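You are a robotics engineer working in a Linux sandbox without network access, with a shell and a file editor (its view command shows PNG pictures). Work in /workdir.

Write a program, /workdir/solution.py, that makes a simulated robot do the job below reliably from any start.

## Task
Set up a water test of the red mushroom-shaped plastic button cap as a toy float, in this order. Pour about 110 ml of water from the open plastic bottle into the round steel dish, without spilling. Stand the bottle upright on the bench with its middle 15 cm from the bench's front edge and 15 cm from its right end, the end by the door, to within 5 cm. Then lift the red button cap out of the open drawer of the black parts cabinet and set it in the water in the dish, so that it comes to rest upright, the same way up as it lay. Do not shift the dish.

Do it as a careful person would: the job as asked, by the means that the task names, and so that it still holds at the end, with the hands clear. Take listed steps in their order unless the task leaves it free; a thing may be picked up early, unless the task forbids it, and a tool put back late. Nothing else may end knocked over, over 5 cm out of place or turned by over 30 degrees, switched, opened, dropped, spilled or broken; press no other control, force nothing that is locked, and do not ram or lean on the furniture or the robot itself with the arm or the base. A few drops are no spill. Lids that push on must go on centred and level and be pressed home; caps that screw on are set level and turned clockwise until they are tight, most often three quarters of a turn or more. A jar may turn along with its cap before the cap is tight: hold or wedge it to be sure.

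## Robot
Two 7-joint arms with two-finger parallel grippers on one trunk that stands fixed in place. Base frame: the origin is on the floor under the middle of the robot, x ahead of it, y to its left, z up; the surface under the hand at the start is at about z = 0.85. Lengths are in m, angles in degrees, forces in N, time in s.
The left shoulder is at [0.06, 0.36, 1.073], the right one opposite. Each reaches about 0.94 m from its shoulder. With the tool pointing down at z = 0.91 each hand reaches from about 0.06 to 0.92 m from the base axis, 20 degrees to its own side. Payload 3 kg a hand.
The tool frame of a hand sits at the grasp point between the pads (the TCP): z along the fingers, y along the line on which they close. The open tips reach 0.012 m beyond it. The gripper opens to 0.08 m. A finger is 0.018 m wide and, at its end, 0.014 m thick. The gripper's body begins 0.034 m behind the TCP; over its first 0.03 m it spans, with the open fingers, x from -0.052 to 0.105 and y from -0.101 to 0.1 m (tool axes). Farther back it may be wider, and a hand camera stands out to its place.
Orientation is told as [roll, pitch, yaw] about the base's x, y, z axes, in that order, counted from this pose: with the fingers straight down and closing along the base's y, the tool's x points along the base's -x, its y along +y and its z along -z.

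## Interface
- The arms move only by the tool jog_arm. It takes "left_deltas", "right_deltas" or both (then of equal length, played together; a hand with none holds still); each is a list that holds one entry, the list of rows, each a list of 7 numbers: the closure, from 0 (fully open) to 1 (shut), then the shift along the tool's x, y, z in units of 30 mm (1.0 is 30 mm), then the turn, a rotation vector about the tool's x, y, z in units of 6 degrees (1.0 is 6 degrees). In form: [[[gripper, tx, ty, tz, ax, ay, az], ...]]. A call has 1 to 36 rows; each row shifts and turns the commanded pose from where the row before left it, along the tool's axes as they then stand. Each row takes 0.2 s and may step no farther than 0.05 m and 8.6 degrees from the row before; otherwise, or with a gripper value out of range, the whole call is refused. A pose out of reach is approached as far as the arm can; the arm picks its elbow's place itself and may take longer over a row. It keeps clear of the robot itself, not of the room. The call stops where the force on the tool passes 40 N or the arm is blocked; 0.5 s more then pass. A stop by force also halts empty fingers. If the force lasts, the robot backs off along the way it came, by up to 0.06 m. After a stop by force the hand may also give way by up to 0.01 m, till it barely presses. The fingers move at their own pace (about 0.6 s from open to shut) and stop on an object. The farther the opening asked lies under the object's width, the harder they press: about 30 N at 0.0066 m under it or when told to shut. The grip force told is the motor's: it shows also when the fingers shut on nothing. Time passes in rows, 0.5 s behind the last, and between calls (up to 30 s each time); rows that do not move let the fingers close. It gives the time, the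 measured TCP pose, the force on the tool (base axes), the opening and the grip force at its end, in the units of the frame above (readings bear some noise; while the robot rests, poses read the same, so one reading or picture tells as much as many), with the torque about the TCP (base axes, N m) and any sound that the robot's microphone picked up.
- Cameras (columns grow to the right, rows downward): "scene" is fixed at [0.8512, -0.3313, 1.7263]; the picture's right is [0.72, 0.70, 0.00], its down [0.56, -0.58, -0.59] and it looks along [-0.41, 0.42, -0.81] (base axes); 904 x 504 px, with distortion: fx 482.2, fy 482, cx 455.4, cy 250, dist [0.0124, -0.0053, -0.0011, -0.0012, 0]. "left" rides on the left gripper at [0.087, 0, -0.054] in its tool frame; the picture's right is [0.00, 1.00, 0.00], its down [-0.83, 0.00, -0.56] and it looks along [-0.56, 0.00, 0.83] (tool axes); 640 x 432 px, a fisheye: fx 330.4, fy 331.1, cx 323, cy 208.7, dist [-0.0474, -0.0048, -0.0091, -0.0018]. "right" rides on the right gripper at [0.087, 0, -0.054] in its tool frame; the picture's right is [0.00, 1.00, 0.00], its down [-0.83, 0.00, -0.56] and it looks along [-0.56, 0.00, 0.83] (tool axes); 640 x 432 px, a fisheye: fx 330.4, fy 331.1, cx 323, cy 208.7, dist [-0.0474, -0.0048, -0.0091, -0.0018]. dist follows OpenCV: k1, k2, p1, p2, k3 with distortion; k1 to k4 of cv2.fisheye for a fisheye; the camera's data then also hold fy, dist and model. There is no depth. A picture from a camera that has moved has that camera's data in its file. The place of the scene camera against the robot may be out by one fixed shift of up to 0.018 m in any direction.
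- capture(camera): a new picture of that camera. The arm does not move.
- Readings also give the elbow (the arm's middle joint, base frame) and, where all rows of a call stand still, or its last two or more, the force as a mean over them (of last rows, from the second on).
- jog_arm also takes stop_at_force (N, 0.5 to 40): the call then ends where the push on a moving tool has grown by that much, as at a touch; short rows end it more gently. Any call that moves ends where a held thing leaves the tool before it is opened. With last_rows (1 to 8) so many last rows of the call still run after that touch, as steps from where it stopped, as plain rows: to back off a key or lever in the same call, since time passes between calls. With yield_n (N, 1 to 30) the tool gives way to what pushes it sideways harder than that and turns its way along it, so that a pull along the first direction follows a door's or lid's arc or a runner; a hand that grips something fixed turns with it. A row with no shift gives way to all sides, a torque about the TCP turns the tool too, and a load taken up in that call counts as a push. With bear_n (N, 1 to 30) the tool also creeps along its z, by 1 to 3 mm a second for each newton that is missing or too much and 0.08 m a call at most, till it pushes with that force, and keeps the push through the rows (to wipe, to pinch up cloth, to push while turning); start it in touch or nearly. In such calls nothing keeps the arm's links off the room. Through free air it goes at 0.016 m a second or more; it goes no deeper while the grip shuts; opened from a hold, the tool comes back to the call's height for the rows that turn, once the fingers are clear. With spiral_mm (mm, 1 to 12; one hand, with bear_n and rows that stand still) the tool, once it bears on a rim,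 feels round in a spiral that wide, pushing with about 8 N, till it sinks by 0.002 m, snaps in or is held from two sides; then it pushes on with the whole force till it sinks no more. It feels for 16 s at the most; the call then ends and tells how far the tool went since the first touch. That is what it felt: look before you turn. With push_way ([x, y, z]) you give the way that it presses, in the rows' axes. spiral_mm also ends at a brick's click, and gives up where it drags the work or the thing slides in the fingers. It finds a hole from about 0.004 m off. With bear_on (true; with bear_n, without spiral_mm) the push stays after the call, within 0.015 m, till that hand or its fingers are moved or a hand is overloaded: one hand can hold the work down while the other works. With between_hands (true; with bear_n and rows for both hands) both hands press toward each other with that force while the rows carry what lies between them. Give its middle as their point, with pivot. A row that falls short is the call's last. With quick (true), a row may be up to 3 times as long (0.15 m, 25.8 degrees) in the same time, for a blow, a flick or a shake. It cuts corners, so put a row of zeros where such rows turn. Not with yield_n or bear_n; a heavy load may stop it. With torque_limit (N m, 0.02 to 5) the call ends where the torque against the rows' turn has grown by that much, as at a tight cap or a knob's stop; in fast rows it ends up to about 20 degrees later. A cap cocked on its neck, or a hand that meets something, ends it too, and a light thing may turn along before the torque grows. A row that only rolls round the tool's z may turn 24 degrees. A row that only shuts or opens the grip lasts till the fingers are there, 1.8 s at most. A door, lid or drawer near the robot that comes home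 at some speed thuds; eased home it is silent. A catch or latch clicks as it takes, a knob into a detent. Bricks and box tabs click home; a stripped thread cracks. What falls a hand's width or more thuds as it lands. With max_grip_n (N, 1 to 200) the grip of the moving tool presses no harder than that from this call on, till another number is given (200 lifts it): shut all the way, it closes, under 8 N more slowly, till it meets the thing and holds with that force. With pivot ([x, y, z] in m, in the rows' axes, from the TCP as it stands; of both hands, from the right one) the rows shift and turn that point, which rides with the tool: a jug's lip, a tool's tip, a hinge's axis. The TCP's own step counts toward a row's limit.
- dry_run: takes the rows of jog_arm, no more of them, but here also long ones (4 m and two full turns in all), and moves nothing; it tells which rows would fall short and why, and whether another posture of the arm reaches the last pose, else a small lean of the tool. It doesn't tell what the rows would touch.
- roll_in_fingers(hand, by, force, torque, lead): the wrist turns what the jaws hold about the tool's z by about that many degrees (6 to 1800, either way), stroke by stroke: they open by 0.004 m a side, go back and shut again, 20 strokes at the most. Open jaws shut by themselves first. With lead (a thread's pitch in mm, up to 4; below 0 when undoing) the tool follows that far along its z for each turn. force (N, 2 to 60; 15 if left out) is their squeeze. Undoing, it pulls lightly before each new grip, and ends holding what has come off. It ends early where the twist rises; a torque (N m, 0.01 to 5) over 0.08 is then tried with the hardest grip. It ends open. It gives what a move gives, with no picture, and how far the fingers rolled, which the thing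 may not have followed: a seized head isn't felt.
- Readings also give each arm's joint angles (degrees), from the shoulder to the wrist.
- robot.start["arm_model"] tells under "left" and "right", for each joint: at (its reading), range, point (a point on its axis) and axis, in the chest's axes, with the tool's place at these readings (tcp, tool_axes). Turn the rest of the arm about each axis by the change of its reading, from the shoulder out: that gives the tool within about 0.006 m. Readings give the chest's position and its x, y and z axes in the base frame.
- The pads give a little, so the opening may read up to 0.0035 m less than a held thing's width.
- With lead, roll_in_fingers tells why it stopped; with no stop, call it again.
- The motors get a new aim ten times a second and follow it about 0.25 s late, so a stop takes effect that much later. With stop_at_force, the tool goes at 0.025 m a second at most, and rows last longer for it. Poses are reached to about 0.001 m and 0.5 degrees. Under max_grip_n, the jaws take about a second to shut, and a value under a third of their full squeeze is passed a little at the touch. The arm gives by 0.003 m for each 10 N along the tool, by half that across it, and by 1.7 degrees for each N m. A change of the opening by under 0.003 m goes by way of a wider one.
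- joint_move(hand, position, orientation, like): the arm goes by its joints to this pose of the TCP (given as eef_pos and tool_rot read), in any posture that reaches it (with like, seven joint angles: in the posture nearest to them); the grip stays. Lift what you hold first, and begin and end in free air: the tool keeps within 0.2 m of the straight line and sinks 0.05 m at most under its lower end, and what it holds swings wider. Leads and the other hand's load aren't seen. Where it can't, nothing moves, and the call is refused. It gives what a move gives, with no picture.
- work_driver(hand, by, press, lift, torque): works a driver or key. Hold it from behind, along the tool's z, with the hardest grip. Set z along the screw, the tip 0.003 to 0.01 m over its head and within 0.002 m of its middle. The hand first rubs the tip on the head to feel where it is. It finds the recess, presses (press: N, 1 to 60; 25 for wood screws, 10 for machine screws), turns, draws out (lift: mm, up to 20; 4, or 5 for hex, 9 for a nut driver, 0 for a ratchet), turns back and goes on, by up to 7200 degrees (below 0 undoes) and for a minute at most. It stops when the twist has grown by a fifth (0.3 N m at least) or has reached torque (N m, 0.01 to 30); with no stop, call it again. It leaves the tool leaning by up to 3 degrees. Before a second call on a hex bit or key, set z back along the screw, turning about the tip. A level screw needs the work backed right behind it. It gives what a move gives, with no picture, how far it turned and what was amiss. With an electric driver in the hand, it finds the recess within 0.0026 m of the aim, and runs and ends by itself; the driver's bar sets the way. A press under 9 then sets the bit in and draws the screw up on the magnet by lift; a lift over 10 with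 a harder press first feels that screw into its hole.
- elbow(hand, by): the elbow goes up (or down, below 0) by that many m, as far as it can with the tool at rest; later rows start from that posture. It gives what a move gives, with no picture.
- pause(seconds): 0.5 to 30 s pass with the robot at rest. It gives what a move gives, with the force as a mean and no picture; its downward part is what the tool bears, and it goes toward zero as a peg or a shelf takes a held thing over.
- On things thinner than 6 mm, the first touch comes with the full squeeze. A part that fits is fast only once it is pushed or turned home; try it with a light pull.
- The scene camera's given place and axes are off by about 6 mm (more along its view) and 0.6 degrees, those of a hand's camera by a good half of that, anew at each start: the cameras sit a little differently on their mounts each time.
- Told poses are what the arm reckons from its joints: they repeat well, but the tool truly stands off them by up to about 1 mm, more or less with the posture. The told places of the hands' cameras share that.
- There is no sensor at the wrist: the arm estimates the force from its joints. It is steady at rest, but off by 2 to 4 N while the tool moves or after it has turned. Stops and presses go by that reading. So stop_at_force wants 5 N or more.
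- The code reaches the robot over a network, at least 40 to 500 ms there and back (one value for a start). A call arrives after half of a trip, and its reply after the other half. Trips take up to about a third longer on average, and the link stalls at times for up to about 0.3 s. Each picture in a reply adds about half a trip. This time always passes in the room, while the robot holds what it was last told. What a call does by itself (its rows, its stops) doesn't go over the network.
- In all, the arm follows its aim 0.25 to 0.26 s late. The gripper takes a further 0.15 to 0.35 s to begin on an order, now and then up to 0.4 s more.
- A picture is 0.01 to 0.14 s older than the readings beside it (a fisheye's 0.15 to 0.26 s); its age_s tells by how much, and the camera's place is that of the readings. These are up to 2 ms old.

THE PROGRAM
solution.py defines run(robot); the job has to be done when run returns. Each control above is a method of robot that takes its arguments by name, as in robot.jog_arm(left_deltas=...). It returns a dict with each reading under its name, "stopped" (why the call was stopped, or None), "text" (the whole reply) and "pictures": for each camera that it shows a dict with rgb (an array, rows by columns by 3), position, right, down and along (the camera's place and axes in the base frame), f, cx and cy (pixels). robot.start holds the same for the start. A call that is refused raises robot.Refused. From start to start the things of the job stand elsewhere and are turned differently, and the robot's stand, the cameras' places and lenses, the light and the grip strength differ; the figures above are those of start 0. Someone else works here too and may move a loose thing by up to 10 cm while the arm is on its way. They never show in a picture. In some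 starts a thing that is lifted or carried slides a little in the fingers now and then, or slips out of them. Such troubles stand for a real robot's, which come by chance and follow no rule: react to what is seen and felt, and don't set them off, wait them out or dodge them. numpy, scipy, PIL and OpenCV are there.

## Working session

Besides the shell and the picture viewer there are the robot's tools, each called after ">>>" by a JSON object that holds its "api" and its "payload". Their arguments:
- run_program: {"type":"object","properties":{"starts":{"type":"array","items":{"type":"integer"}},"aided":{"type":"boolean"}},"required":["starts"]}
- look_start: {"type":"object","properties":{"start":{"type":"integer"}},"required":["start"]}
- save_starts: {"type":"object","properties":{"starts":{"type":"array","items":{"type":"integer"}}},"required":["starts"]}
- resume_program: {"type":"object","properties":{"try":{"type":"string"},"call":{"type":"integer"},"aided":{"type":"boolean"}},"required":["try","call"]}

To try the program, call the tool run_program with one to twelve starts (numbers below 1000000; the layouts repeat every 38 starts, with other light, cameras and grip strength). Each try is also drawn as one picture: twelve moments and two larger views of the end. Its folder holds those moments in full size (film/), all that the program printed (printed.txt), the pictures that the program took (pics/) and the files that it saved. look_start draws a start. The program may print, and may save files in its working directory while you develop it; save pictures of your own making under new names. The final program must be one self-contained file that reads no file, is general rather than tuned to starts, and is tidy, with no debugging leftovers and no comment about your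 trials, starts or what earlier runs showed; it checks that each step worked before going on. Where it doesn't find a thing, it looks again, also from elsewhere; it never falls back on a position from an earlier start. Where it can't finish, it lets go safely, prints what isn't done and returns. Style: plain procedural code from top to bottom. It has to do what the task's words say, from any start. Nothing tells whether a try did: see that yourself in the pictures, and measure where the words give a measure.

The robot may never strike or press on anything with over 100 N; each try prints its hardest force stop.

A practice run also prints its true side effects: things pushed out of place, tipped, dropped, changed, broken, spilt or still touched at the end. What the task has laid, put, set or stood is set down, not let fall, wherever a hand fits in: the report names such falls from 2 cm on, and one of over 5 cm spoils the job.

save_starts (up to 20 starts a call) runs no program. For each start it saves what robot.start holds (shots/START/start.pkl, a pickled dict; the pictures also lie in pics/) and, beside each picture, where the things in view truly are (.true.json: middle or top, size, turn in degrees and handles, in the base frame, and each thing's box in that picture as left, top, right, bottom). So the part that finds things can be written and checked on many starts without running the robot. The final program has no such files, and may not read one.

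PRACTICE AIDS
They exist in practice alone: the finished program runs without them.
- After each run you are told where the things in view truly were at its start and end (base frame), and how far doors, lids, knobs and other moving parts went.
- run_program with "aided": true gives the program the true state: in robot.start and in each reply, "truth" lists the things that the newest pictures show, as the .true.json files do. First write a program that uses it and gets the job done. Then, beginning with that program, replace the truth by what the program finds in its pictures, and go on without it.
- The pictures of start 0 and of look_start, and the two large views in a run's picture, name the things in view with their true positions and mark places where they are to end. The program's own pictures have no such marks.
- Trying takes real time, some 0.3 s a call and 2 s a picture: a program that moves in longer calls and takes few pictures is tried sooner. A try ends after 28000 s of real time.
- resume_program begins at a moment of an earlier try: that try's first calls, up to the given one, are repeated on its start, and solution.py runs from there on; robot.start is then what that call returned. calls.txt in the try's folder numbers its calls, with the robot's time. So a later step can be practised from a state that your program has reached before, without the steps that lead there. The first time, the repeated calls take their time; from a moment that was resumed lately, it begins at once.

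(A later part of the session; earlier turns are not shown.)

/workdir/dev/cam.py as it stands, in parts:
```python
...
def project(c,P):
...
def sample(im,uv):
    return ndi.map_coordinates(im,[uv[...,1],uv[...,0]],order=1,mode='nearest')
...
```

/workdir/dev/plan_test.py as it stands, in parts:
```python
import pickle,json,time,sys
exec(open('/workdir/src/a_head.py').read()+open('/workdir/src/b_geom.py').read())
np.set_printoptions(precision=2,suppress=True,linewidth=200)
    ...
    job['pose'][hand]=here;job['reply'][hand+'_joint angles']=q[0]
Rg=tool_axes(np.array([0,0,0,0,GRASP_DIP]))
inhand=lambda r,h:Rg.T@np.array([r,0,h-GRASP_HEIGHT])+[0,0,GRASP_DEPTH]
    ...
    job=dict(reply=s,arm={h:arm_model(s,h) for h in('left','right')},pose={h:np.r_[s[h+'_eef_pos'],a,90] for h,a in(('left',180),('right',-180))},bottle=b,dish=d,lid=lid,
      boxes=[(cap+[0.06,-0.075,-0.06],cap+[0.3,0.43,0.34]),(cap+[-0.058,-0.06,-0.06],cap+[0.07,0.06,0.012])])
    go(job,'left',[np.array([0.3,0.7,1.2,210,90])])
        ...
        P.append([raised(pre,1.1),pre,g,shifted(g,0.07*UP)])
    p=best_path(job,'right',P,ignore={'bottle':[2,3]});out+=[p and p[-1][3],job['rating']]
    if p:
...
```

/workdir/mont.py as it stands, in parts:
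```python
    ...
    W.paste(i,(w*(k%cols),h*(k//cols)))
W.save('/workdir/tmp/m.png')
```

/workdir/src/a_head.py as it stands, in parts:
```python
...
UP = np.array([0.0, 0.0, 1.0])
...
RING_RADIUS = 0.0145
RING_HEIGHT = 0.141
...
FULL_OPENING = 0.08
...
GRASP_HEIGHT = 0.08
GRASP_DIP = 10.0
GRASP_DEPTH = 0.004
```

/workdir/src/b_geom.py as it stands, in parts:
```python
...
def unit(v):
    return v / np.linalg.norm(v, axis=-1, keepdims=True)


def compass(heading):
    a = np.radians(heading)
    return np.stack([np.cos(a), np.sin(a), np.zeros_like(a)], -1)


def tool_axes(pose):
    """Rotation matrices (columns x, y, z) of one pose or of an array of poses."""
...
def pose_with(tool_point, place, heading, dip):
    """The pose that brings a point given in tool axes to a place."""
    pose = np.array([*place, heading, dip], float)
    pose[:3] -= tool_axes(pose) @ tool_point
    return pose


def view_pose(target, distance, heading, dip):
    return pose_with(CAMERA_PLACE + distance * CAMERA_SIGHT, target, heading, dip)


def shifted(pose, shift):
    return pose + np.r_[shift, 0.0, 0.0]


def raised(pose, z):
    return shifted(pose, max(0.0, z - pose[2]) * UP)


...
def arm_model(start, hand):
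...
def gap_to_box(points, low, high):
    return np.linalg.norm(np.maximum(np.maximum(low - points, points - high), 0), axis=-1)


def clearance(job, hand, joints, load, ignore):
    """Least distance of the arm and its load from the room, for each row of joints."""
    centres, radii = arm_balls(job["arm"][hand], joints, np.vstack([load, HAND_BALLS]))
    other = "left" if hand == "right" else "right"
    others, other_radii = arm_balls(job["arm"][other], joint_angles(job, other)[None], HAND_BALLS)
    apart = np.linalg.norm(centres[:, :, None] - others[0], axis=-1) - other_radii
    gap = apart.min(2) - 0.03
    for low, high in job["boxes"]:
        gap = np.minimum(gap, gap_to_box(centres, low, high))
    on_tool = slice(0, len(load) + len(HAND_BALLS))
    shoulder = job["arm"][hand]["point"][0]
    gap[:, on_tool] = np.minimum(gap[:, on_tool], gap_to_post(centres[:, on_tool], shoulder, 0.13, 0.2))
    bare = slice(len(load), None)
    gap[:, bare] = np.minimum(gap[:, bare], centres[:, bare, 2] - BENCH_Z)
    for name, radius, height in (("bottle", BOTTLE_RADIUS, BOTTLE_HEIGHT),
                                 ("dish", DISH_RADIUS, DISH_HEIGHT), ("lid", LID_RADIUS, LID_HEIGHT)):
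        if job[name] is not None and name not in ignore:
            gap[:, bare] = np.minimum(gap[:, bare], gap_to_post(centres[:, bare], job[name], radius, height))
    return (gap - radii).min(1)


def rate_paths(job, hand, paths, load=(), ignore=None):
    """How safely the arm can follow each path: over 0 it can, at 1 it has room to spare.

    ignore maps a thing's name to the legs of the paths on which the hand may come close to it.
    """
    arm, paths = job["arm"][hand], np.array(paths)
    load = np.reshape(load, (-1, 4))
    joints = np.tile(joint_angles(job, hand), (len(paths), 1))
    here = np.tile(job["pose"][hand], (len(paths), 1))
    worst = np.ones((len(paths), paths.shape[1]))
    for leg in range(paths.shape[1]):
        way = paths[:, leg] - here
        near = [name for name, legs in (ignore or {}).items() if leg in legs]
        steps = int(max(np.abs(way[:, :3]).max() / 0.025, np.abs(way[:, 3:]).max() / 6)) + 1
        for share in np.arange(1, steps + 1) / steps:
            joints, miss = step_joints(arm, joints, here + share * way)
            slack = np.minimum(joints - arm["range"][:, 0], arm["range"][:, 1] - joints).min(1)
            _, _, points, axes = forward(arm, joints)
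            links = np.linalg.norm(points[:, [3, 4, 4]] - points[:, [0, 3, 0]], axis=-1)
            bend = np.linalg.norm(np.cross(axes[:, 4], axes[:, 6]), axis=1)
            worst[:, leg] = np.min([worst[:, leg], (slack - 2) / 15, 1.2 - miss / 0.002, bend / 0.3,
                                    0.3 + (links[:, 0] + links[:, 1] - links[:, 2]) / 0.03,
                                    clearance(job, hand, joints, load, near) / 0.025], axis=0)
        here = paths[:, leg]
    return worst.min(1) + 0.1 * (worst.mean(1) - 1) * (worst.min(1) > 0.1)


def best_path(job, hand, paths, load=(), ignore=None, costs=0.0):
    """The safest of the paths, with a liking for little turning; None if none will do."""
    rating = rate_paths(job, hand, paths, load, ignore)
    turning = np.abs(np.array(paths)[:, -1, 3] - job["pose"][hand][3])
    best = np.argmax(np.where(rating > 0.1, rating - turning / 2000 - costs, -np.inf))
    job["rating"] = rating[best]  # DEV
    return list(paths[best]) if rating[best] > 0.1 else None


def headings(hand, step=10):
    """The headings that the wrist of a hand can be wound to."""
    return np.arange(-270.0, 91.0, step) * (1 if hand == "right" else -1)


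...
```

```bash
cd /workdir; python3 - <<'E'
s=open('src/b_geom.py').read()
s=s.replace('''    for low, high in job["boxes"]:
        gap = np.minimum(gap, gap_to_box(centres, low, high))
''','''    for name, (low, high) in job["boxes"].items():
        if name not in ignore:
            gap = np.minimum(gap, gap_to_box(centres, low, high))
''')
a=s.index('def best_path');b=s.index('def headings')
s=s[:a]+'''def best_path(job, hand, paths, load=(), ignore=None, costs=0.0, enough=0.7):
    """The safest of the paths and the detour that leads to it, if one is needed.

    Gives (None, None) where the arm can follow none of them.
    """
    here = job["pose"][hand]
    side = 1 if hand == "left" else -1
    turning = np.abs(np.array(paths)[:, 0, 3] - here[3])
    best, choice = -np.inf, (None, None)
    for hub in (None, (0.45, 0.12 * side), (0.45, 0.36 * side)):
        routes = []
        for path in paths:
            detour = []
            if hub:
                z = max(here[2], path[0][2])
                detour = [np.array([*hub, z, side * np.clip(side * end[3], 60, 220), end[4]])
                          for end in (here, path[0])]
            routes.append(detour + list(path))
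        rating = rate_paths(job, hand, routes, load, ignore)
        merit = np.where(rating > 0.1, rating - turning / 2000 - costs - 0.05 * len(detour), -np.inf)
        k = np.argmax(merit)
        if merit[k] > best:
            best, choice = merit[k], (routes[k][:len(detour)], list(paths[k]))
            job["rating"] = rating[k]  # DEV
            if rating[k] >= enough:
                break
    return choice


'''+s[b:]
s=s.replace('''if leg in legs]''','''if leg - paths.shape[1] in legs]''').replace('''ignore maps a thing's name to the legs of the paths on which the hand may come close to it.''','''ignore maps a thing's name to the legs, counted from the end, on which the hand may come close to it.''')
open('src/b_geom.py','w').write(s)
t=open('dev/plan_test.py').read()
t=t.replace("{'bottle':[2,3]}","{'bottle':[-2,-1]}").replace("p=best_path(","p=bp(").replace("Rg=tool_axes","def bp(*a,**k):\n    a[0]['rating']=-1;d,p=best_path(*a,**k);return p and d+p\nRg=tool_axes")
open('dev/plan_test.py','w').write(t)
E
for i in 1 2; do echo; python3 dev/plan_test.py $i; done
cat > src/c_motion.py <<'E'


# ---------------------------------------------------------------- moving

class Unfinished(Exception):
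    """A step of the job could not be done."""


def measured(job, hand):
    """The TCP and the tool's axes as the arm reads them."""
    turn = Rotation.from_euler("xyz", job["reply"][hand + "_tool_rot"], degrees=True)
    return np.array(job["reply"][hand + "_eef_pos"]), turn.as_matrix() @ np.diag([-1.0, 1.0, -1.0])


def measured_pose(job, hand, near_heading):
    tcp, axes = measured(job, hand)
    heading = np.degrees(np.arctan2(axes[0, 1], -axes[1, 1]))
    heading += 360 * np.round((near_heading - heading) / 360)
    return np.r_[tcp, heading, np.degrees(np.arctan2(-axes[2, 2], axes[2, 0]))]


def jog(job, hand, poses, **options):
    """One call that takes the hand through the poses, a row each; gives why it stopped, if it did."""
    tcp, axes = measured(job, hand)
    rows = []
    for pose in poses:
        next_axes = tool_axes(pose)
        turn = Rotation.from_matrix(axes.T @ next_axes).as_rotvec(degrees=True)
        rows.append([job["closure"][hand], *((pose[:3] - tcp) @ axes / 0.03).tolist(), *(turn / 6).tolist()])
        tcp, axes = pose[:3], next_axes
    job["reply"] = job["robot"].jog_arm(**{hand + "_deltas": [rows]}, **options)
    tcp, axes = measured(job, hand)
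    misses = [np.linalg.norm(p[:3] - tcp) + 0.1 * np.linalg.norm(tool_axes(p) - axes) for p in poses]
    job["pose"][hand] = measured_pose(job, hand, poses[int(np.argmin(misses))][3])
    dev_jog(job, hand, poses)  # DEV
    return job["reply"]["stopped"] or (misses[-1] > 0.012 and "the arm fell short") or None


def eased(start, end, rows):
    share = np.arange(1, rows + 1) / rows
    return list(start + np.multiply.outer(share * share * (3 - 2 * share), end - start))


def try_move(job, hand, path, pace=1.0, **options):
    """Go from pose to pose, easing in and out; gives why it stopped, if it did."""
    calls, here = [[]], job["pose"][hand]
    for pose in path:
        way = pose - here
        rows = 1.5 * max(np.linalg.norm(way[:3]) / 0.045, np.linalg.norm(way[3:]) / 8.0) / pace
        parts = int(rows // 34) + 1
        for part in range(parts):
            poses = eased(here + way * part / parts, here + way * (part + 1) / parts, int(rows / parts) + 2)
            if len(calls[-1]) + len(poses) > 36:
                calls.append([])
            calls[-1] += poses
        here = pose
    for poses in calls:
        stopped = poses and jog(job, hand, poses, **options)
        if stopped:
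            return stopped
    return None


def move(job, hand, path, pace=1.0, **options):
    stopped = try_move(job, hand, path, pace, **options)
    if stopped:
        raise Unfinished(f"the {hand} arm was stopped ({stopped})")


def set_opening(job, hand, opening, rows=3, **options):
    """Open or shut the fingers in place; gives the opening that they came to."""
    job["closure"][hand] = float(np.clip(1 - opening / FULL_OPENING, 0, 1))
    jog(job, hand, [job["pose"][hand]] * rows, **options)
    return job["reply"][hand + "_opening"]
E
cat > src/dev.py <<'E'


np.set_printoptions(precision=4, suppress=True, linewidth=220)
import json as _json
_LOG = []


def dev(*a):
    _LOG.append(" ".join(str(x) for x in a))
    open("log.txt", "w").write("\n".join(_LOG) + "\n")


def dev_truth(job, reply):
    for t in reply.get("truth") or []:
        job.setdefault("truth", {})[t["name"]] = t


def dev_jog(job, hand, poses):
    r = job["reply"]
    dev_truth(job, r)
    known = ("eef_pos", "tool_rot", "force", "torque", "opening", "joint", "elbow", "chest", "clock")
    extra = [l for l in r["text"].split("\n") if not any(k in l.split(":")[0] for k in known)]
    dev("  jog", hand[0], r["clock"], len(poses), job["pose"][hand].round(3), "err", ((job["pose"][hand] - poses[-1]) * [1e3, 1e3, 1e3, 1, 1]).round(1),
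        "q", np.round(r[hand + "_joint angles"]).astype(int), "F", r[hand + "_ft_force"], "o", r[hand + "_opening"], r[hand + "_finger_force"], r["stopped"] or "", extra or "")


def dev_pic(job, camera, reply, tag):
    dev_truth(job, reply)
    T = {t["name"]: t for t in reply.get("truth") or []}
    dev("PIC", _json.dumps(dict(camera=camera, tag=tag, pose=job["pose"].get(camera, np.zeros(5)).tolist(),
        truth={k: T[n]["centre"] + [T[n]["tilt"]] for k, n in dict(bottle="distilled water bottle", dish="parts dish", cap="mushroom button cap", lid="lid").items() if n in T})))
E
cat > dev/aided.py <<'E'


def snap(job, camera, tag=""):
    reply = job["robot"].capture(camera=camera)
    dev_pic(job, camera, reply, tag)
    return reply["pictures"][camera]


def in_hand(r, h):
    return np.array([r, 0, h - GRASP_HEIGHT]) @ tool_axes(np.array([0, 0, 0, 0, GRASP_DIP])) + [0, 0, GRASP_DEPTH]


def lip_height(t):
    a = np.radians(t)
    base = 0.158 * np.cos(a) + 0.016 * np.sin(a)
    return max(0.068, base + np.interp(t, [0, 40, 70], [0.06, 0.05, 0.023]))


def run(robot):
    s = robot.start
    job = dict(robot=robot, reply=s, arm={h: arm_model(s, h) for h in ("left", "right")}, closure=dict(left=0.0, right=0.0),
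               bottle=None, dish=None, lid=None, boxes={})
    job["pose"] = {h: measured_pose(job, h, a) for h, a in (("left", 180), ("right", -180))}
    dev_truth(job, s)
    foot = lambda n: np.r_[job["truth"][n]["centre"][:2], 0.85]
    for hand, side in (("left", 1), ("right", -1)):
        for p in ([0.64, 0.2 * side, 1.22, 180 * side, 80], [0.48, 0.22 * side, 1.28, 180 * side, 62]):
            move(job, hand, [np.array(p)])
            snap(job, hand, "survey")
        if hand == "left":
            move(job, "left", [np.array([0.3, 0.7, 1.2, 210, 90])])
    snap(job, "scene", "survey")
    cap = np.array(job["truth"]["mushroom button cap"]["centre"])
    job["boxes"] = dict(cabinet=(cap + [0.06, -0.075, -0.06], cap + [0.3, 0.43, 0.34]), drawer=(cap + [-0.058, -0.06, -0.06], cap + [0.07, 0.06, 0.012]))
    goal = np.r_[cap[:2] - [0.447, 0.191], 0.85]
    job.update(bottle=foot("distilled water bottle"), dish=foot("parts dish"), lid=foot("lid"))
    hand = "right"
    for dip, dist in ((60, 0.2), (30, 0.18)):
        d, p = best_path(job, hand, [[view_pose(job["bottle"] + RING_HEIGHT * UP, dist, a, dip)] for a in headings(hand)])
        move(job, hand, d + p)
        snap(job, hand, "bottle")
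    for k in range(3):
        job.update(bottle=foot("distilled water bottle"))
        P = []
        for a in headings(hand):
            g = pose_with(in_hand(0, 0), job["bottle"], a, GRASP_DIP)
            pre = shifted(g, -0.05 * compass(a))
            P.append([raised(pre, 1.1), pre, g, shifted(g, 0.06 * UP)])
        d, p = best_path(job, hand, P, ignore={"bottle": [-2, -1]})
        move(job, hand, d + p[:1])
        snap(job, hand, "hover")
        if np.linalg.norm(job["bottle"] - foot("distilled water bottle")) > 0.003:
            continue
        move(job, hand, p[1:2])
        snap(job, hand, "pre")
        if np.linalg.norm(job["bottle"] - foot("distilled water bottle")) < 0.003:
            break
        move(job, hand, p[:1])
    move(job, hand, p[2:3], 0.4)
    set_opening(job, hand, 0, max_grip_n=35)
    snap(job, hand, "gripped")
    move(job, hand, p[3:], 0.4)
    job["bottle"] = None
    snap(job, hand, "lifted")
    snap(job, "scene", "lifted")
    job["dish"] = foot("parts dish")
    load = [[*in_hand(0, h), 0.033] for h in (0.02, 0.06, 0.1, 0.135)]
    at = lambda a, t: pose_with(in_hand(0.013, 0.158), job["dish"] - 0.012 * compass(a) + lip_height(t) * UP, a, GRASP_DIP + t)
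    d, p = best_path(job, hand, [[at(a, t) for t in (0, 30, 60, 78, 92, 60, 0)] for a in headings(hand)], load)
    a = p[0][3]
    move(job, hand, d + p[:1], 0.7)
    snap(job, hand, "before")
    jog(job, hand, [at(a, t) for t in eased(0.0, 60.0, 20)])
    snap(job, hand, "tilt60")
    jog(job, hand, [at(a, t) for t in eased(60.0, 76.0, 10)])
    T = 87.0 + int(s["right_eef_pos"][0] * 1e4) % 4
    jog(job, hand, [at(a, t) for t in np.linspace(76, T, 30)])
    dev("TILT", T, job["pose"][hand][4] - GRASP_DIP)
    jog(job, hand, [at(a, T)] * 36)
    snap(job, hand, "end")
    jog(job, hand, [at(a, t) for t in eased(T, 0.0, 24)] + [at(a, 0)] * 8)
    snap(job, hand, "after")
    P = []
    for a in headings(hand):
        g = pose_with(in_hand(0, 0), goal, a, GRASP_DIP)
        pre = shifted(g, -0.05 * compass(a))
        P.append([shifted(g, 0.06 * UP), g, pre, raised(pre, 1.1)])
    d, p = best_path(job, hand, P, load)
    move(job, hand, d + p[:1] + [shifted(p[1], 0.012 * UP)], 0.7)
    try_move(job, hand, [shifted(p[1], -0.006 * UP)], 0.05, stop_at_force=5)
    snap(job, hand, "set")
    set_opening(job, hand, 0.08)
    move(job, hand, p[2:3], 0.4)
    snap(job, hand, "stood")
    move(job, hand, p[3:])
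    job["bottle"] = goal
    if cap[1] > 0:
        move(job, hand, [raised(job["pose"][hand], 1.2), np.array([0.35, -0.6, 1.2, -200, 90])])
        hand = "left"
    for dip, dist in ((56, 0.2), (15, 0.17)):
        d, p = best_path(job, hand, [[raised(v, 1.12), v, raised(v, 1.12)] for a in headings(hand) for v in [view_pose(job["dish"] + 0.02 * UP, dist, a, dip)]])
        move(job, hand, d + p[:2])
        snap(job, hand, "dish")
        move(job, hand, p[2:])
    way = cap - job["arm"][hand]["point"][0]
    a0 = np.degrees(np.arctan2(way[1], way[0]))
    set_opening(job, hand, 0.058)
    P, costs, G = [], [], []
    for dip, depth, cost in ((50, 0.006, 0), (47, 0.007, 0.3), (45, 0.01, 0.6), (44, 0.013, 0.9)):
        g = pose_with([-0.002, 0, depth], cap + [0, 0, 0.002], a0, dip)
        pre = shifted(g, 0.05 * UP - 0.025 * compass(a0))
        P.append([shifted(g, 0.2 * UP - 0.1 * compass(a0)), pre, g, pre])
        costs.append(cost)
    d, p = best_path(job, hand, P, ignore={"drawer": [-2, -1]}, costs=np.array(costs), enough=0.25)
    dev("cap plan", job["rating"], d, p)
    move(job, hand, d + p[:1])
    snap(job, hand, "caphigh")
    move(job, hand, p[1:2])
    snap(job, hand, "cappre")
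    try_move(job, hand, p[2:3], 0.3, stop_at_force=8)
    snap(job, hand, "capat")
    set_opening(job, hand, 0, max_grip_n=12)
    snap(job, hand, "capgrip")
    held = (cap - p[2][:3]) @ tool_axes(p[2])
    move(job, hand, [shifted(p[2], 0.025 * UP), p[1], p[0]], 0.5)
    snap(job, hand, "capheld")
    P = []
    for a in headings(hand):
        g = pose_with(held, job["dish"] + 0.026 * UP + 0.005 * compass(a), a, p[2][4])
        P.append([raised(g, 1.1), shifted(g, 0.06 * UP), g, shifted(g, 0.06 * UP)])
    d, p = best_path(job, hand, P, ignore={"dish": [-2, -1]})
    move(job, hand, d + p[:2])
    snap(job, hand, "overdish")
    try_move(job, hand, p[2:3], 0.3, stop_at_force=8)
    snap(job, hand, "inwater")
    set_opening(job, hand, 0.048)
    snap(job, hand, "released")
    move(job, hand, p[3:], 0.3)
    robot.pause(seconds=3)
    snap(job, hand, "final")
    move(job, hand, p[:1])
E
cat src/a_head.py src/b_geom.py src/c_motion.py src/dev.py dev/aided.py > solution.py
```

```text
Traceback (most recent call last):
  File "/workdir/dev/plan_test.py", line 34, in <module>
    p=bp(job,'right',P,ignore={'bottle':[-2,-1]});out+=[p and p[-1][3],job['rating']]
  File "/workdir/dev/plan_test.py", line 12, in bp
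    a[0]['rating']=-1;d,p=best_path(*a,**k);return p and d+p
                          ~~~~~~~~~^^^^^^^^
  File "<string>", line 218, in best_path
  File "<string>", line 195, in rate_paths
  File "<string>", line 158, in clearance
AttributeError: 'list' object has no attribute 'items'
Traceback (most recent call last):
  File "/workdir/dev/plan_test.py", line 34, in <module>
    p=bp(job,'right',P,ignore={'bottle':[-2,-1]});out+=[p and p[-1][3],job['rating']]
  File "/workdir/dev/plan_test.py", line 12, in bp
    a[0]['rating']=-1;d,p=best_path(*a,**k);return p and d+p
                          ~~~~~~~~~^^^^^^^^
  File "<string>", line 218, in best_path
  File "<string>", line 195, in rate_paths
  File "<string>", line 158, in clearance
AttributeError: 'list' object has no attribute 'items'
```

>>> {"api": "run_program", "payload": {"starts": [9,4,30], "aided": true}}

```text
start 9: the program ran to its end; ended at 149 s after 70 calls; force stops 0; side effects: none; picture: runs/007_start9/film.png
truly, at the start (base frame, m): distilled water bottle middle [0.745, -0.093, 0.929], turned 86.0 degrees; parts dish middle [0.373, -0.075, 0.867], turned 111.0 degrees; bench front strip top [0.41, 0.55, 0.85], turned -90.0 degrees; mushroom button cap middle [0.877, -0.079, 0.907], turned -90.0 degrees; lid middle [0.6, -0.28, 0.858], turned -90.0 degrees
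truly, at the end (base frame, m): distilled water bottle middle [0.43, -0.27, 0.929], turned 36.0 degrees; parts dish middle [0.373, -0.075, 0.867], turned 111.0 degrees; bench front strip top [0.41, 0.55, 0.85], turned -90.0 degrees; mushroom button cap middle [0.377, -0.077, 0.863], turned -139.0 degrees; lid middle [0.6, -0.28, 0.858], turned -90.0 degrees; alcohol dispenser dish middle [0.6, 0.85, 0.95], slid to -0.0 (shut 0.0, open 0.007); flux brush middle [0.588, 0.775, 0.866], turned -32.0 degrees; jumper wire middle [0.556, 0.578, 0.852], turned 50.0 degrees
truly, parts that move: wire drawer slides from 0 (shut) to 118 (open) mm: 0 at the start, 0 to 0 on the way, 0 at the end; gears drawer slides from 0 (shut) to 118 (open) mm: 0 at the start, 0 to 0 on the way, 0 at the end; boards drawer slides from 0 (shut) to 118 (open) mm: 0 at the start, 0 to 0 on the way, 0 at the end; terminals drawer slides from 0 (shut) to 118 (open) mm: 0 at the start, 0 to 0 on the way, 0 at the end; caps drawer slides from 0 (shut) to 118 (open) mm: 0 at the start, 0 to 0 on the way, 0 at the end; fifth-lowest-row third-from-left drawer slides from 0 (shut) to 118 (open) mm: 0 at the start, 0 to 0 on the way, 0 at the end; fifth-lowest-row second-from-left drawer slides from 0 (shut) to 118 (open) mm: 0 at the start, 0 to 0 on the way, 0 at the end; relays drawer slides from 0 (shut) to 118 (open) mm: 0 at the start, 0 to 0 on the way, 0 at the end

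start 4: the program ran to its end; ended at 170 s after 75 calls; force stops 0; side effects: none; picture: runs/007_start4/film.png
truly, at the start (base frame, m): distilled water bottle middle [0.709, -0.112, 0.929], turned -102.0 degrees; parts dish middle [0.445, 0.373, 0.867], turned 158.0 degrees; bench front strip top [0.41, 0.65, 0.85], turned -90.0 degrees; mushroom button cap middle [0.877, 0.021, 0.907], turned -90.0 degrees; lid middle [0.6, -0.18, 0.858], turned -90.0 degrees; sweep button middle [0.587, 0.558, 0.883], slid to -0.0 (shut 0.0, open 0.003); battery pack middle [0.641, 0.562, 0.896], turned -90.0 degrees; servo tester switch middle [0.587, 0.594, 0.882], turned to -12.0 degrees (shut -12.0, open 12.0); servo horn middle [0.649, 0.628, 0.921], turned to -0.0 degrees (shut -92.0, open 92.0); fifth-lowest-row far-right drawer middle [1.015, -0.009, 1.112], slid to 0.004 (shut 0.0, open 0.118); motors drawer middle [1.019, -0.009, 1.157], slid to 0.0 (shut 0.0, open 0.118); servo tester middle [0.615, 0.6, 0.884], turned -90.0 degrees; project box middle [0.877, 0.021, 0.886], turned -90.0 degrees; servo angle dial middle [0.591, 0.638, 0.889], turned to -0.0 degrees (shut -90.0, open 90.0); fourth-lowest-row far-right drawer middle [1.019, -0.009, 1.067], slid to 0.0 (shut 0.0, open 0.118); proto drawer middle [1.018, 0.021, 1.2], slid to 0.0 (shut 0.0, open 0.118)
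truly, at the end (base frame, m): distilled water bottle middle [0.429, -0.17, 0.929], turned 108.0 degrees; parts dish middle [0.445, 0.373, 0.867], turned 158.0 degrees; bench front strip top [0.41, 0.65, 0.85], turned -90.0 degrees; mushroom button cap middle [0.445, 0.378, 0.863], turned 23.0 degrees; sweep button middle [0.587, 0.558, 0.883], slid to -0.0 (shut 0.0, open 0.003); battery pack middle [0.641, 0.562, 0.896], turned -90.0 degrees; servo tester switch middle [0.587, 0.594, 0.882], turned to -12.0 degrees (shut -12.0, open 12.0); servo angle dial middle [0.591, 0.638, 0.889], turned to -0.0 degrees (shut -90.0, open 90.0); servo tester middle [0.615, 0.6, 0.884], turned -90.0 degrees; servo horn middle [0.649, 0.628, 0.921], turned to -0.0 degrees (shut -92.0, open 92.0); jumper wire middle [0.557, 0.678, 0.852], turned 50.0 degrees
truly, parts that move: sweep button slides from 0 (shut) to 3 (open) mm: -0 at the start, -0 to -0 on the way, -0 at the end; servo tester switch turns from -12 (shut) to 12 (open) degrees: -12 at the start, -12 to -12 on the way, -12 at the end; servo horn turns from -92 (shut) to 92 (open) degrees: -0 at the start, -0 to -0 on the way, -0 at the end; fifth-lowest-row far-right drawer slides from 0 (shut) to 118 (open) mm: 4 at the start, 4 to 4 on the way, 4 at the end; motors drawer slides from 0 (shut) to 118 (open) mm: 0 at the start, 0 to 0 on the way, 0 at the end; servo angle dial turns from -90 (shut) to 90 (open) degrees: -0 at the start, -0 to -0 on the way, -0 at the end; fourth-lowest-row far-right drawer slides from 0 (shut) to 118 (open) mm: 0 at the start, 0 to 0 on the way, 0 at the end; proto drawer slides from 0 (shut) to 118 (open) mm: 0 at the start, 0 to 0 on the way, 0 at the end

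start 30: the program crashed; ended at 93 s after 48 calls; force stops 0; side effects: none; picture: runs/007_start30/film.png
truly, at the start (base frame, m): distilled water bottle middle [0.437, -0.218, 0.929], turned 145.0 degrees; parts dish middle [0.565, 0.156, 0.867], turned -62.0 degrees; bench front strip top [0.46, 0.6, 0.85], turned -90.0 degrees; mushroom button cap middle [0.927, -0.029, 0.907], turned -90.0 degrees; lid middle [0.65, -0.23, 0.858], turned -90.0 degrees; sweep button middle [0.637, 0.508, 0.883], slid to -0.0 (shut 0.0, open 0.003); battery pack middle [0.691, 0.512, 0.896], turned -90.0 degrees; servo tester switch middle [0.637, 0.544, 0.882], turned to -12.0 degrees (shut -12.0, open 12.0)
truly, at the end (base frame, m): distilled water bottle middle [0.479, -0.219, 0.929], turned 95.0 degrees; parts dish middle [0.565, 0.156, 0.867], turned -62.0 degrees; bench front strip top [0.46, 0.6, 0.85], turned -90.0 degrees; mushroom button cap middle [0.927, -0.029, 0.907], turned -90.0 degrees; lid middle [0.65, -0.23, 0.858], turned -90.0 degrees; project box middle [0.927, -0.029, 0.886], turned -90.0 degrees; bottom-row far-right drawer middle [0.953, -0.029, 0.889], slid to 0.115 (shut 0.0, open 0.118); control knob middle [1.017, 0.104, 0.956], turned -76.0 degrees; battery box middle [1.024, -0.021, 1.013], turned -91.0 degrees
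truly, parts that move: sweep button slides from 0 (shut) to 3 (open) mm: -0 at the start, -0 to -0 on the way, -0 at the end; servo tester switch turns from -12 (shut) to 12 (open) degrees: -12 at the start, -12 to -12 on the way, -12 at the end; wire drawer slides from 0 (shut) to 118 (open) mm: 0 at the start, 0 to 0 on the way, 0 at the end; caps drawer slides from 0 (shut) to 118 (open) mm: 0 at the start, 0 to 0 on the way, 0 at the end; gears drawer slides from 0 (shut) to 118 (open) mm: 0 at the start, 0 to 0 on the way, 0 at the end; servos drawer slides from 0 (shut) to 118 (open) mm: 0 at the start, 0 to 0 on the way, 0 at the end; batteries drawer slides from 0 (shut) to 118 (open) mm: 0 at the start, 0 to 0 on the way, 0 at the end; fifth-lowest-row fourth-from-left drawer slides from 0 (shut) to 118 (open) mm: 0 at the start, 0 to 0 on the way, 0 at the end
Traceback (most recent call last):
  File "solution.py", line 456, in run
    move(job, hand, d + p[:1])
                        ~^^^^
TypeError: 'NoneType' object is not subscriptable
```

```bash
cd /workdir; sed -i 's/boxes=\[(cap/boxes=dict(enumerate([(cap/; s/0.012\])\])$/0.012]))])))/' dev/plan_test.py; cat >> dev/cam.py <<'E'
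def tagged(run):
    """pictures of a run with their tags"""
    fs=[f for f in sorted(glob.glob(run+'/pics/*.png')) if not f.split('/')[-1].startswith('000')]
    L=[json.loads(l[4:]) for l in open(run+'/log.txt') if l.startswith('PIC')]
    assert len(fs)==len(L),(run,len(fs),len(L))
    for f,l in zip(fs,L): l['file']=f;assert l['camera'] in f
    return L
E
cat > show.py <<'E'
import sys;sys.path.insert(0,'/workdir/dev')
from cam import *
cols=int(sys.argv[1]);sc=float(sys.argv[2]);tags=sys.argv[3].split(',');ims=[]
for r in sys.argv[4:]:
    for l in tagged(r):
        if l['tag'] in tags or l['file'].split('/')[-1][:3] in tags:
            im=cv2.resize((255*(load(l['file'])['rgb']/255.)**0.7).astype(np.uint8),(int(640*sc),int(432*sc)),interpolation=cv2.INTER_AREA if sc<1 else cv2.INTER_CUBIC)
            cv2.putText(im,r.split('_')[-1]+' '+l['file'].split('/')[-1][:5]+' '+l['tag'],(3,12),0,0.45,(255,255,0));ims.append(im)
while len(ims)%cols: ims.append(0*ims[0])
Image.fromarray(np.vstack([np.hstack(ims[i:i+cols]) for i in range(0,len(ims),cols)])).save('/workdir/tmp/m.png')
E
grep -v PIC runs/007_start9/log.txt | sed 's/\["right joints allow[^]]*\]"\]//; s/ q \[[^]]*\]//; s/  */ /g' | tail -32 | cut -c1-260; grep PIC runs/007_start9/log.txt | tail -5 | sed 's/"pose.*"dish"/ /'; python3 show.py 3 0.9 before,tilt60,after,caphigh,cappre,capgrip,inwater,released,final runs/007_start9
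```

```text
 jog r 37.8 7 [ 0.71 -0.05 0.931 -49.905 10.1 ] err [-0.8 1.3 0.3 0.1 0.1] F [-1.1, -2.2, 1.6] o 0.0799 0.1 
 jog r 40.2 6 [ 0.743 -0.091 0.931 -50.002 10.2 ] err [ 0.4 -0.6 -0.1 -0. 0.2] F [-1.4, -3.0, 3.0] o 0.0799 0.0 
 jog r 42.1 3 [ 0.743 -0.09 0.93 -50.1 10.2 ] err [-0.1 0.3 -0.2 -0.1 0. ] F [-1.2, -2.4, 1.6] o 0.0556 35.2 
 jog r 44.6 7 [ 0.742 -0.09 0.991 -50.1 10.2 ] err [-0.1 0.4 0.1 -0.1 0.2] F [-0.1, -2.7, 0.1] o 0.0556 35.6 
 jog r 50.4 20 [ 0.354 -0.054 0.99 -49.773 9.995] err [ 0. -1.5 -0.4 0.2 -0. ] F [-0.7, -2.0, -0.5] o 0.0556 34.8 
 jog r 55.5 20 [ 0.317 -0.008 0.95 -50.031 69.9 ] err [ 0.2 0. -0.4 -0. -0.1] F [-0.6, -3.2, -0.7] o 0.0556 34.8 
 jog r 58.5 10 [ 0.314 -0.005 0.925 -49.807 85.9 ] err [-0.1 0.2 0.2 0.2 -0.1] F [-1.0, -4.2, -0.5] o 0.0556 35.2 
 jog r 65.3 30 [ 0.314 -0.006 0.93 -50.112 96.8 ] err [-0.8 0.2 -0.9 -0.1 -0.2] F [-0.7, -4.2, 0.0] o 0.0556 34.8 
TILT 87.0 86.80001026002302
 jog r 73.2 36 [ 0.315 -0.006 0.931 -50.087 97.3 ] err [ 0.2 -0.2 0. -0.1 0.3] F [-0.8, -3.7, 0.9] o 0.0556 34.8 
 jog r 80.7 32 [ 0.354 -0.052 0.991 -49.903 10. ] err [ 0.1 0.5 0. 0.1 -0. ] F [0.2, -2.8, -0.8] o 0.0556 34.7 
 jog r 85.8 19 [ 0.43 -0.267 0.942 -100.108 10.1 ] err [-0.5 -0.6 -0.6 -0.1 0.1] F [-0.2, -1.9, -1.3] o 0.0556 35.2 
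 jog r 88.5 13 [ 0.43 -0.266 0.931 -100.006 10.1 ] err [-0.6 0.2 6. -0. 0.1] F [-0.1, -0.2, 1.5] o 0.0556 35.4 stopped in row 10 (right hand): the force on the tool changed by as much as was asked; the commanded pose now lies on the row's line, as far along as
 jog r 90.2 3 [ 0.43 -0.266 0.931 -100.006 10.1 ] err [0. 0. 0. 0. 0.] F [0.1, 0.1, 1.6] o 0.0797 0.0 
 jog r 92.1 6 [ 0.439 -0.217 0.931 -100.106 10.2 ] err [-0.3 0.3 0.4 -0.1 0.2] F [-1.0, -0.2, 1.4] o 0.0797 0.1 
 jog r 94.5 7 [ 0.44 -0.216 1.099 -99.987 9.699] err [ 0.4 0.4 -0.6 0. -0.3] F [-0.1, 0.5, -0.4] o 0.0797 0.1 
 jog r 98.7 16 [ 0.38 -0.034 0.977 -99.844 55.8 ] err [-0. 0.1 0.5 0.2 -0.2] F [-0.1, -0.5, 1.9] o 0.0797 0.0 
 jog r 101.0 6 [ 0.38 -0.035 1.121 -100.066 56.4 ] err [-0.5 -0.7 0.8 -0.1 0.4] F [-0.1, 1.2, 1.2] o 0.0797 0.0 
 jog r 106.2 18 [ 0.388 0.005 0.899 -99.697 14.8 ] err [ 1.1 -0.3 -1.3 0.3 -0.2] F [-1.1, -1.5, 0.5] o 0.0797 0.0 
 jog r 109.1 9 [ 0.386 0.005 1.121 -100.2 15.1 ] err [-1.3 -0. 0.9 -0.2 0.1] F [-0.9, 0.5, 0.7] o 0.0797 0.1 
 jog r 110.9 3 [ 0.386 0.005 1.121 -100.2 15. ] err [ 0.2 -0.2 -0.3 0. -0.1] F [-0.1, -0.4, 0.9] o 0.0575 0.1 
cap plan 0.46181666152547096 [] [array([ 0.7802, -0.1123, 1.1149, 18.9759, 50. ]), array([ 0.8512, -0.0879, 0.9649, 18.9759, 50. ]), array([ 0.8748, -0.0798, 0.9149, 18.9759, 50. ]), array([ 0.8512, -0.0879, 0.9649, 18.9759, 50. ])]
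 jog r 116.7 25 [ 0.78 -0.113 1.116 18.8 49.8 ] err [-0.5 -0.5 1.1 -0.2 -0.2] F [-0.4, -1.5, 1.9] o 0.0575 0.0 
 jog r 119.1 7 [ 0.852 -0.088 0.965 18.9 50.1 ] err [ 0.3 0.4 -0.2 -0.1 0.1] F [-1.8, -3.3, 2.8] o 0.0575 0.0 
 jog r 122.6 8 [ 0.874 -0.079 0.916 19.343 50.099] err [-0.3 0.7 1.6 0.4 0.1] F [-0.1, 0.4, 2.9] o 0.0575 0.1 
 jog r 124.3 3 [ 0.875 -0.08 0.915 19.064 49.9 ] err [ 0.5 -1.2 -1.9 -0.3 -0.2] F [0.5, 0.6, 0.4] o 0.0421 0.1 
 jog r 129.3 20 [ 0.78 -0.112 1.115 19.064 49.9 ] err [ 0.2 -0.1 0. 0.1 -0.1] F [0.2, 0.9, 0.3] o 0.037 9.6 
 jog r 135.1 22 [ 0.375 -0.077 0.945 -29.929 49.9 ] err [-0.2 -0.3 1.4 0.1 -0.1] F [0.8, 0.5, 0.2] o 0.037 10.5 
 jog r 138.8 8 [ 0.375 -0.075 0.884 -29.872 50.3 ] err [-0.6 1. 0.4 0.1 0.3] F [0.3, 0.8, -0.6] o 0.037 10.0 
 jog r 140.4 3 [ 0.375 -0.075 0.884 -29.872 50.3 ] err [ 0.1 -0.1 0. 0. 0. ] F [-0.5, 1.2, -0.6] o 0.0478 0.0 
 jog r 143.1 8 [ 0.375 -0.076 0.944 -30.293 49.9 ] err [-0.2 -0.2 -0.3 -0.3 -0.1] F [-0.1, 1.0, 0.1] o 0.0478 0.0 
 jog r 149.2 7 [ 0.376 -0.077 1.1 -30.171 50. ] err [ 0.2 -0.6 0.2 -0.2 -0. ] F [0.3, 0.1, 0.0] o 0.0478 0.0 
PIC {"camera": "right", "tag": "capheld",  : [0.373, -0.075, 0.867, 0], "cap": [0.783, -0.111, 1.106, 0]}}
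PIC {"camera": "right", "tag": "overdish",  : [0.373, -0.075, 0.867, 0], "cap": [0.378, -0.078, 0.936, 1], "lid": [0.6, -0.28, 0.858, 0]}}
PIC {"camera": "right", "tag": "inwater",  : [0.373, -0.075, 0.867, 0], "cap": [0.377, -0.077, 0.875, 0], "lid": [0.6, -0.28, 0.858, 0]}}
PIC {"camera": "right", "tag": "released",  : [0.373, -0.075, 0.867, 0], "cap": [0.377, -0.077, 0.863, 0], "lid": [0.6, -0.28, 0.858, 0]}}
PIC {"camera": "right", "tag": "final",  : [0.373, -0.075, 0.867, 0], "cap": [0.377, -0.077, 0.863, 0], "lid": [0.6, -0.28, 0.858, 0]}}
```

View /workdir/tmp/m.png

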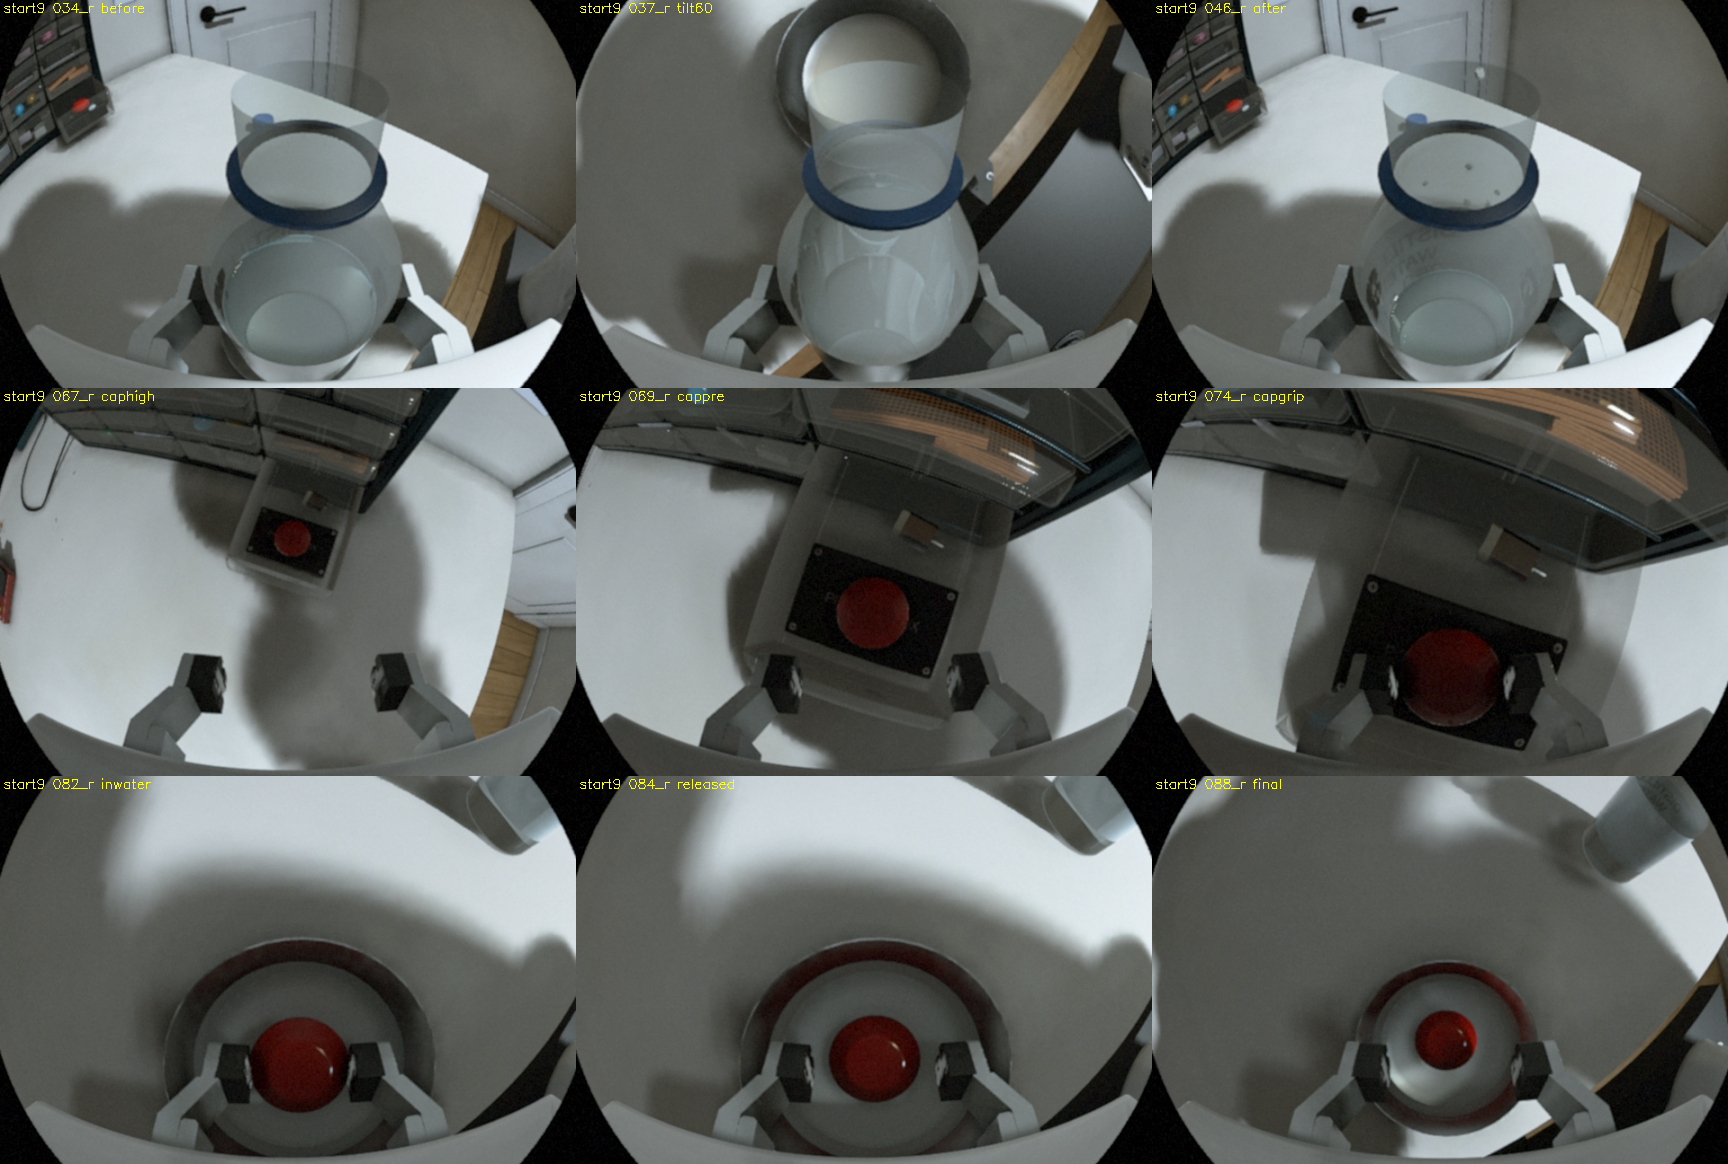

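```bash
cd /workdir; cat > dev/level.py <<'E'
import sys;sys.path.insert(0,'/workdir/dev')
from cam import *
exec(open('/workdir/src/a_head.py').read()+open('/workdir/src/b_geom.py').read())
def logs(c,s=0.8): return np.log(cv2.GaussianBlur(c['rgb'].astype(np.float32),(0,0),s)+6)
def ringfit(c,ctr,axis,ahead,free=True):
    L=logs(c,1.0);im=L[...,2]-L[...,0]
    a=np.arange(90)*2*np.pi/90
    def core(x):
        ax=unit(axis+x[3]*ahead+x[4]*np.cross(axis,ahead));e2=unit(np.cross(ax,ahead));e1=np.cross(e2,ax)
        rad=np.outer(np.cos(a),e1)+np.outer(np.sin(a),e2);return ctr+x[:3]+RING_RADIUS*rad,np.cross(ax,rad),ax
    x=np.zeros(5)
    for w in (0.012,0.006,0.004,0.004):
        P,T,_=core(x);N=unit(np.cross(T,P-c['position']));o=np.arange(-w,w,0.0001)
        v=sample(im,project(c,P[:,None]+o[:,None]*N[:,None]))
        r=-ndi.gaussian_filter1d(v,14,axis=1,order=2,mode='nearest');X=P+o[r.argmax(1),None]*N
        s=least_squares(lambda x:np.r_[((core(x)[0]-X)*N).sum(1)/0.0003,x[3:]/(0.1 if free and w<0.01 else 1e-4)],x,loss='soft_l1',x_scale=[1e-3]*3+[.05]*2);x=s.x
    return ctr+x[:3],core(x)[2],x,np.median(np.abs(s.fun))*0.3
def unwrap(c,im,ring,axis,ahead,r=0.0283,hs=np.arange(0.11,0.0,-0.0005),an=np.radians(np.arange(-130,131,1.0))):
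    side=np.cross(UP,ahead);rad=np.outer(np.cos(an),ahead)-np.outer(np.sin(an),side)
    P=ring+np.outer(hs-RING_HEIGHT,axis)[:,None]+r*rad
    uv=project(c,P).astype(np.float32);return cv2.remap(im,uv[...,0],uv[...,1],cv2.INTER_LINEAR)
if __name__=='__main__':
  out=[]
  for run in sys.argv[1:]:
    row=[]
    for l in tagged(run):
        if l['tag'] in('gripped','lifted','before','after','set','tilt60','end') and l['camera']=='right':
            c=load(l['file']);pose=np.array(l['pose']);R=tool_axes(pose)@tool_axes(np.array([0,0,0,0,GRASP_DIP])).T
            ctr=pose[:3]+tool_axes(pose)[:,2]*GRASP_DEPTH+R[:,2]*(RING_HEIGHT-GRASP_HEIGHT)
            ring,ax,x,e=ringfit(c,ctr,R[:,2],R[:,0])
            ring3,_,x3,e3=ringfit(c,ctr,R[:,2],R[:,0],False)
            print(run[-7:],l['tag'],(x[:3]@R*1000).round(2),np.degrees(x[3:]).round(2),round(e,2),'|',(x3[:3]@R*1000).round(2),round(e3,2))
            if l['tag'] in('gripped','before','after'):
                L=logs(c);g=unwrap(c,L.mean(2),ring3,R[:,2],R[:,0]);t=unwrap(c,cv2.GaussianBlur(L[...,2]+L[...,1]-2*L[...,0],(0,0),1.2),ring3,R[:,2],R[:,0])
                row+=[np.clip(128+(g-ndi.gaussian_filter(g,8))*900,0,255),np.clip(128+(t-np.median(t))*900,0,255)]
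    out.append(np.hstack(row))
  Image.fromarray(np.vstack(out).astype(np.uint8)).save('/workdir/tmp/m.png')
E
python3 dev/level.py runs/007_start9 runs/007_start4 runs/007_start30; grep TILT runs/007*/log.txt
```

```text
_start9 gripped [ 2.84 -4.37 -2.47] [-0.86  0.42] 0.09 | [ 2.51 -4.37 -2.16] 0.1
_start9 lifted [ 3.2  -4.31 -2.57] [-0.8   0.29] 0.08 | [ 2.93 -4.3  -2.28] 0.1
_start9 before [ 2.55 -3.83 -2.44] [-3.46  0.26] 0.21 | [ 1.52 -3.76 -1.35] 0.3
_start9 tilt60 [ 2.65 -4.34 -2.3 ] [0.27 0.29] 0.1 | [ 2.7  -4.36 -2.36] 0.1
_start9 end [ 2.84 -4.19 -2.58] [-0.35  0.98] 0.11 | [ 2.71 -4.21 -2.47] 0.1
_start9 after [ 2.17 -4.13 -2.19] [-3.28  0.09] 0.2 | [ 1.26 -4.07 -1.22] 0.3
_start9 set [ 3.95 -4.09 -3.02] [-2.09 -0.43] 0.1 | [ 3.39 -4.02 -2.39] 0.19
_start4 gripped [0.75 2.57 4.32] [-1.17 -0.53] 0.02 | [0.41 2.57 4.64] 0.1
_start4 lifted [0.89 2.54 4.13] [-1.22 -0.72] 0.02 | [0.48 2.55 4.49] 0.11
_start4 before [-0.25  3.94  4.2 ] [0.29 1.9 ] 0.11 | [-0.26  3.92  4.29] 0.11
_start4 tilt60 [-0.41  3.72  4.6 ] [-1.42  0.12] 0.09 | [-0.81  3.7   4.93] 0.18
_start4 end [-0.03  3.48  1.49] [11.3   2.04] 0.33 | [ 5.81  3.69 -3.53] 0.72
_start4 after [-0.36  3.09  4.36] [1.   1.42] 0.19 | [-0.17  3.09  4.31] 0.11
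_start4 set [-1.89  2.99  5.09] [-1.06  1.57] 0.1 | [-2.24  2.91  5.4 ] 0.2
start30 gripped [4.01 0.65 1.07] [-4.2  -1.89] 0.12 | [2.76 0.78 2.05] 0.32
start30 lifted [3.69 0.26 1.11] [-4.59 -2.65] 0.13 | [2.   0.49 2.6 ] 0.46
start30 before [ 4.83 -0.71 -0.23] [-1.08 -0.69] 0.1 | [ 4.4  -0.67  0.14] 0.19
start30 tilt60 [ 4.95 -0.5  -0.67] [-0.13 -1.56] 0.1 | [ 4.9  -0.45 -0.64] 0.15
start30 end [ 5.31 -0.72 -0.53] [-0.96 -0.95] 0.1 | [ 5.02 -0.69 -0.34] 0.11
start30 after [ 4.94 -0.78  0.02] [-1.34 -0.7 ] 0.1 | [ 4.42 -0.73  0.46] 0.2
start30 set [ 4.26 -0.29  0.44] [-1.03  1.8 ] 0.2 | [ 4.09 -0.27  0.46] 0.2
runs/007_start30/log.txt:TILT 90.0 89.90005912120961
runs/007_start4/log.txt:TILT 88.0 88.20004927812444
runs/007_start9/log.txt:TILT 87.0 86.80001026002302
```

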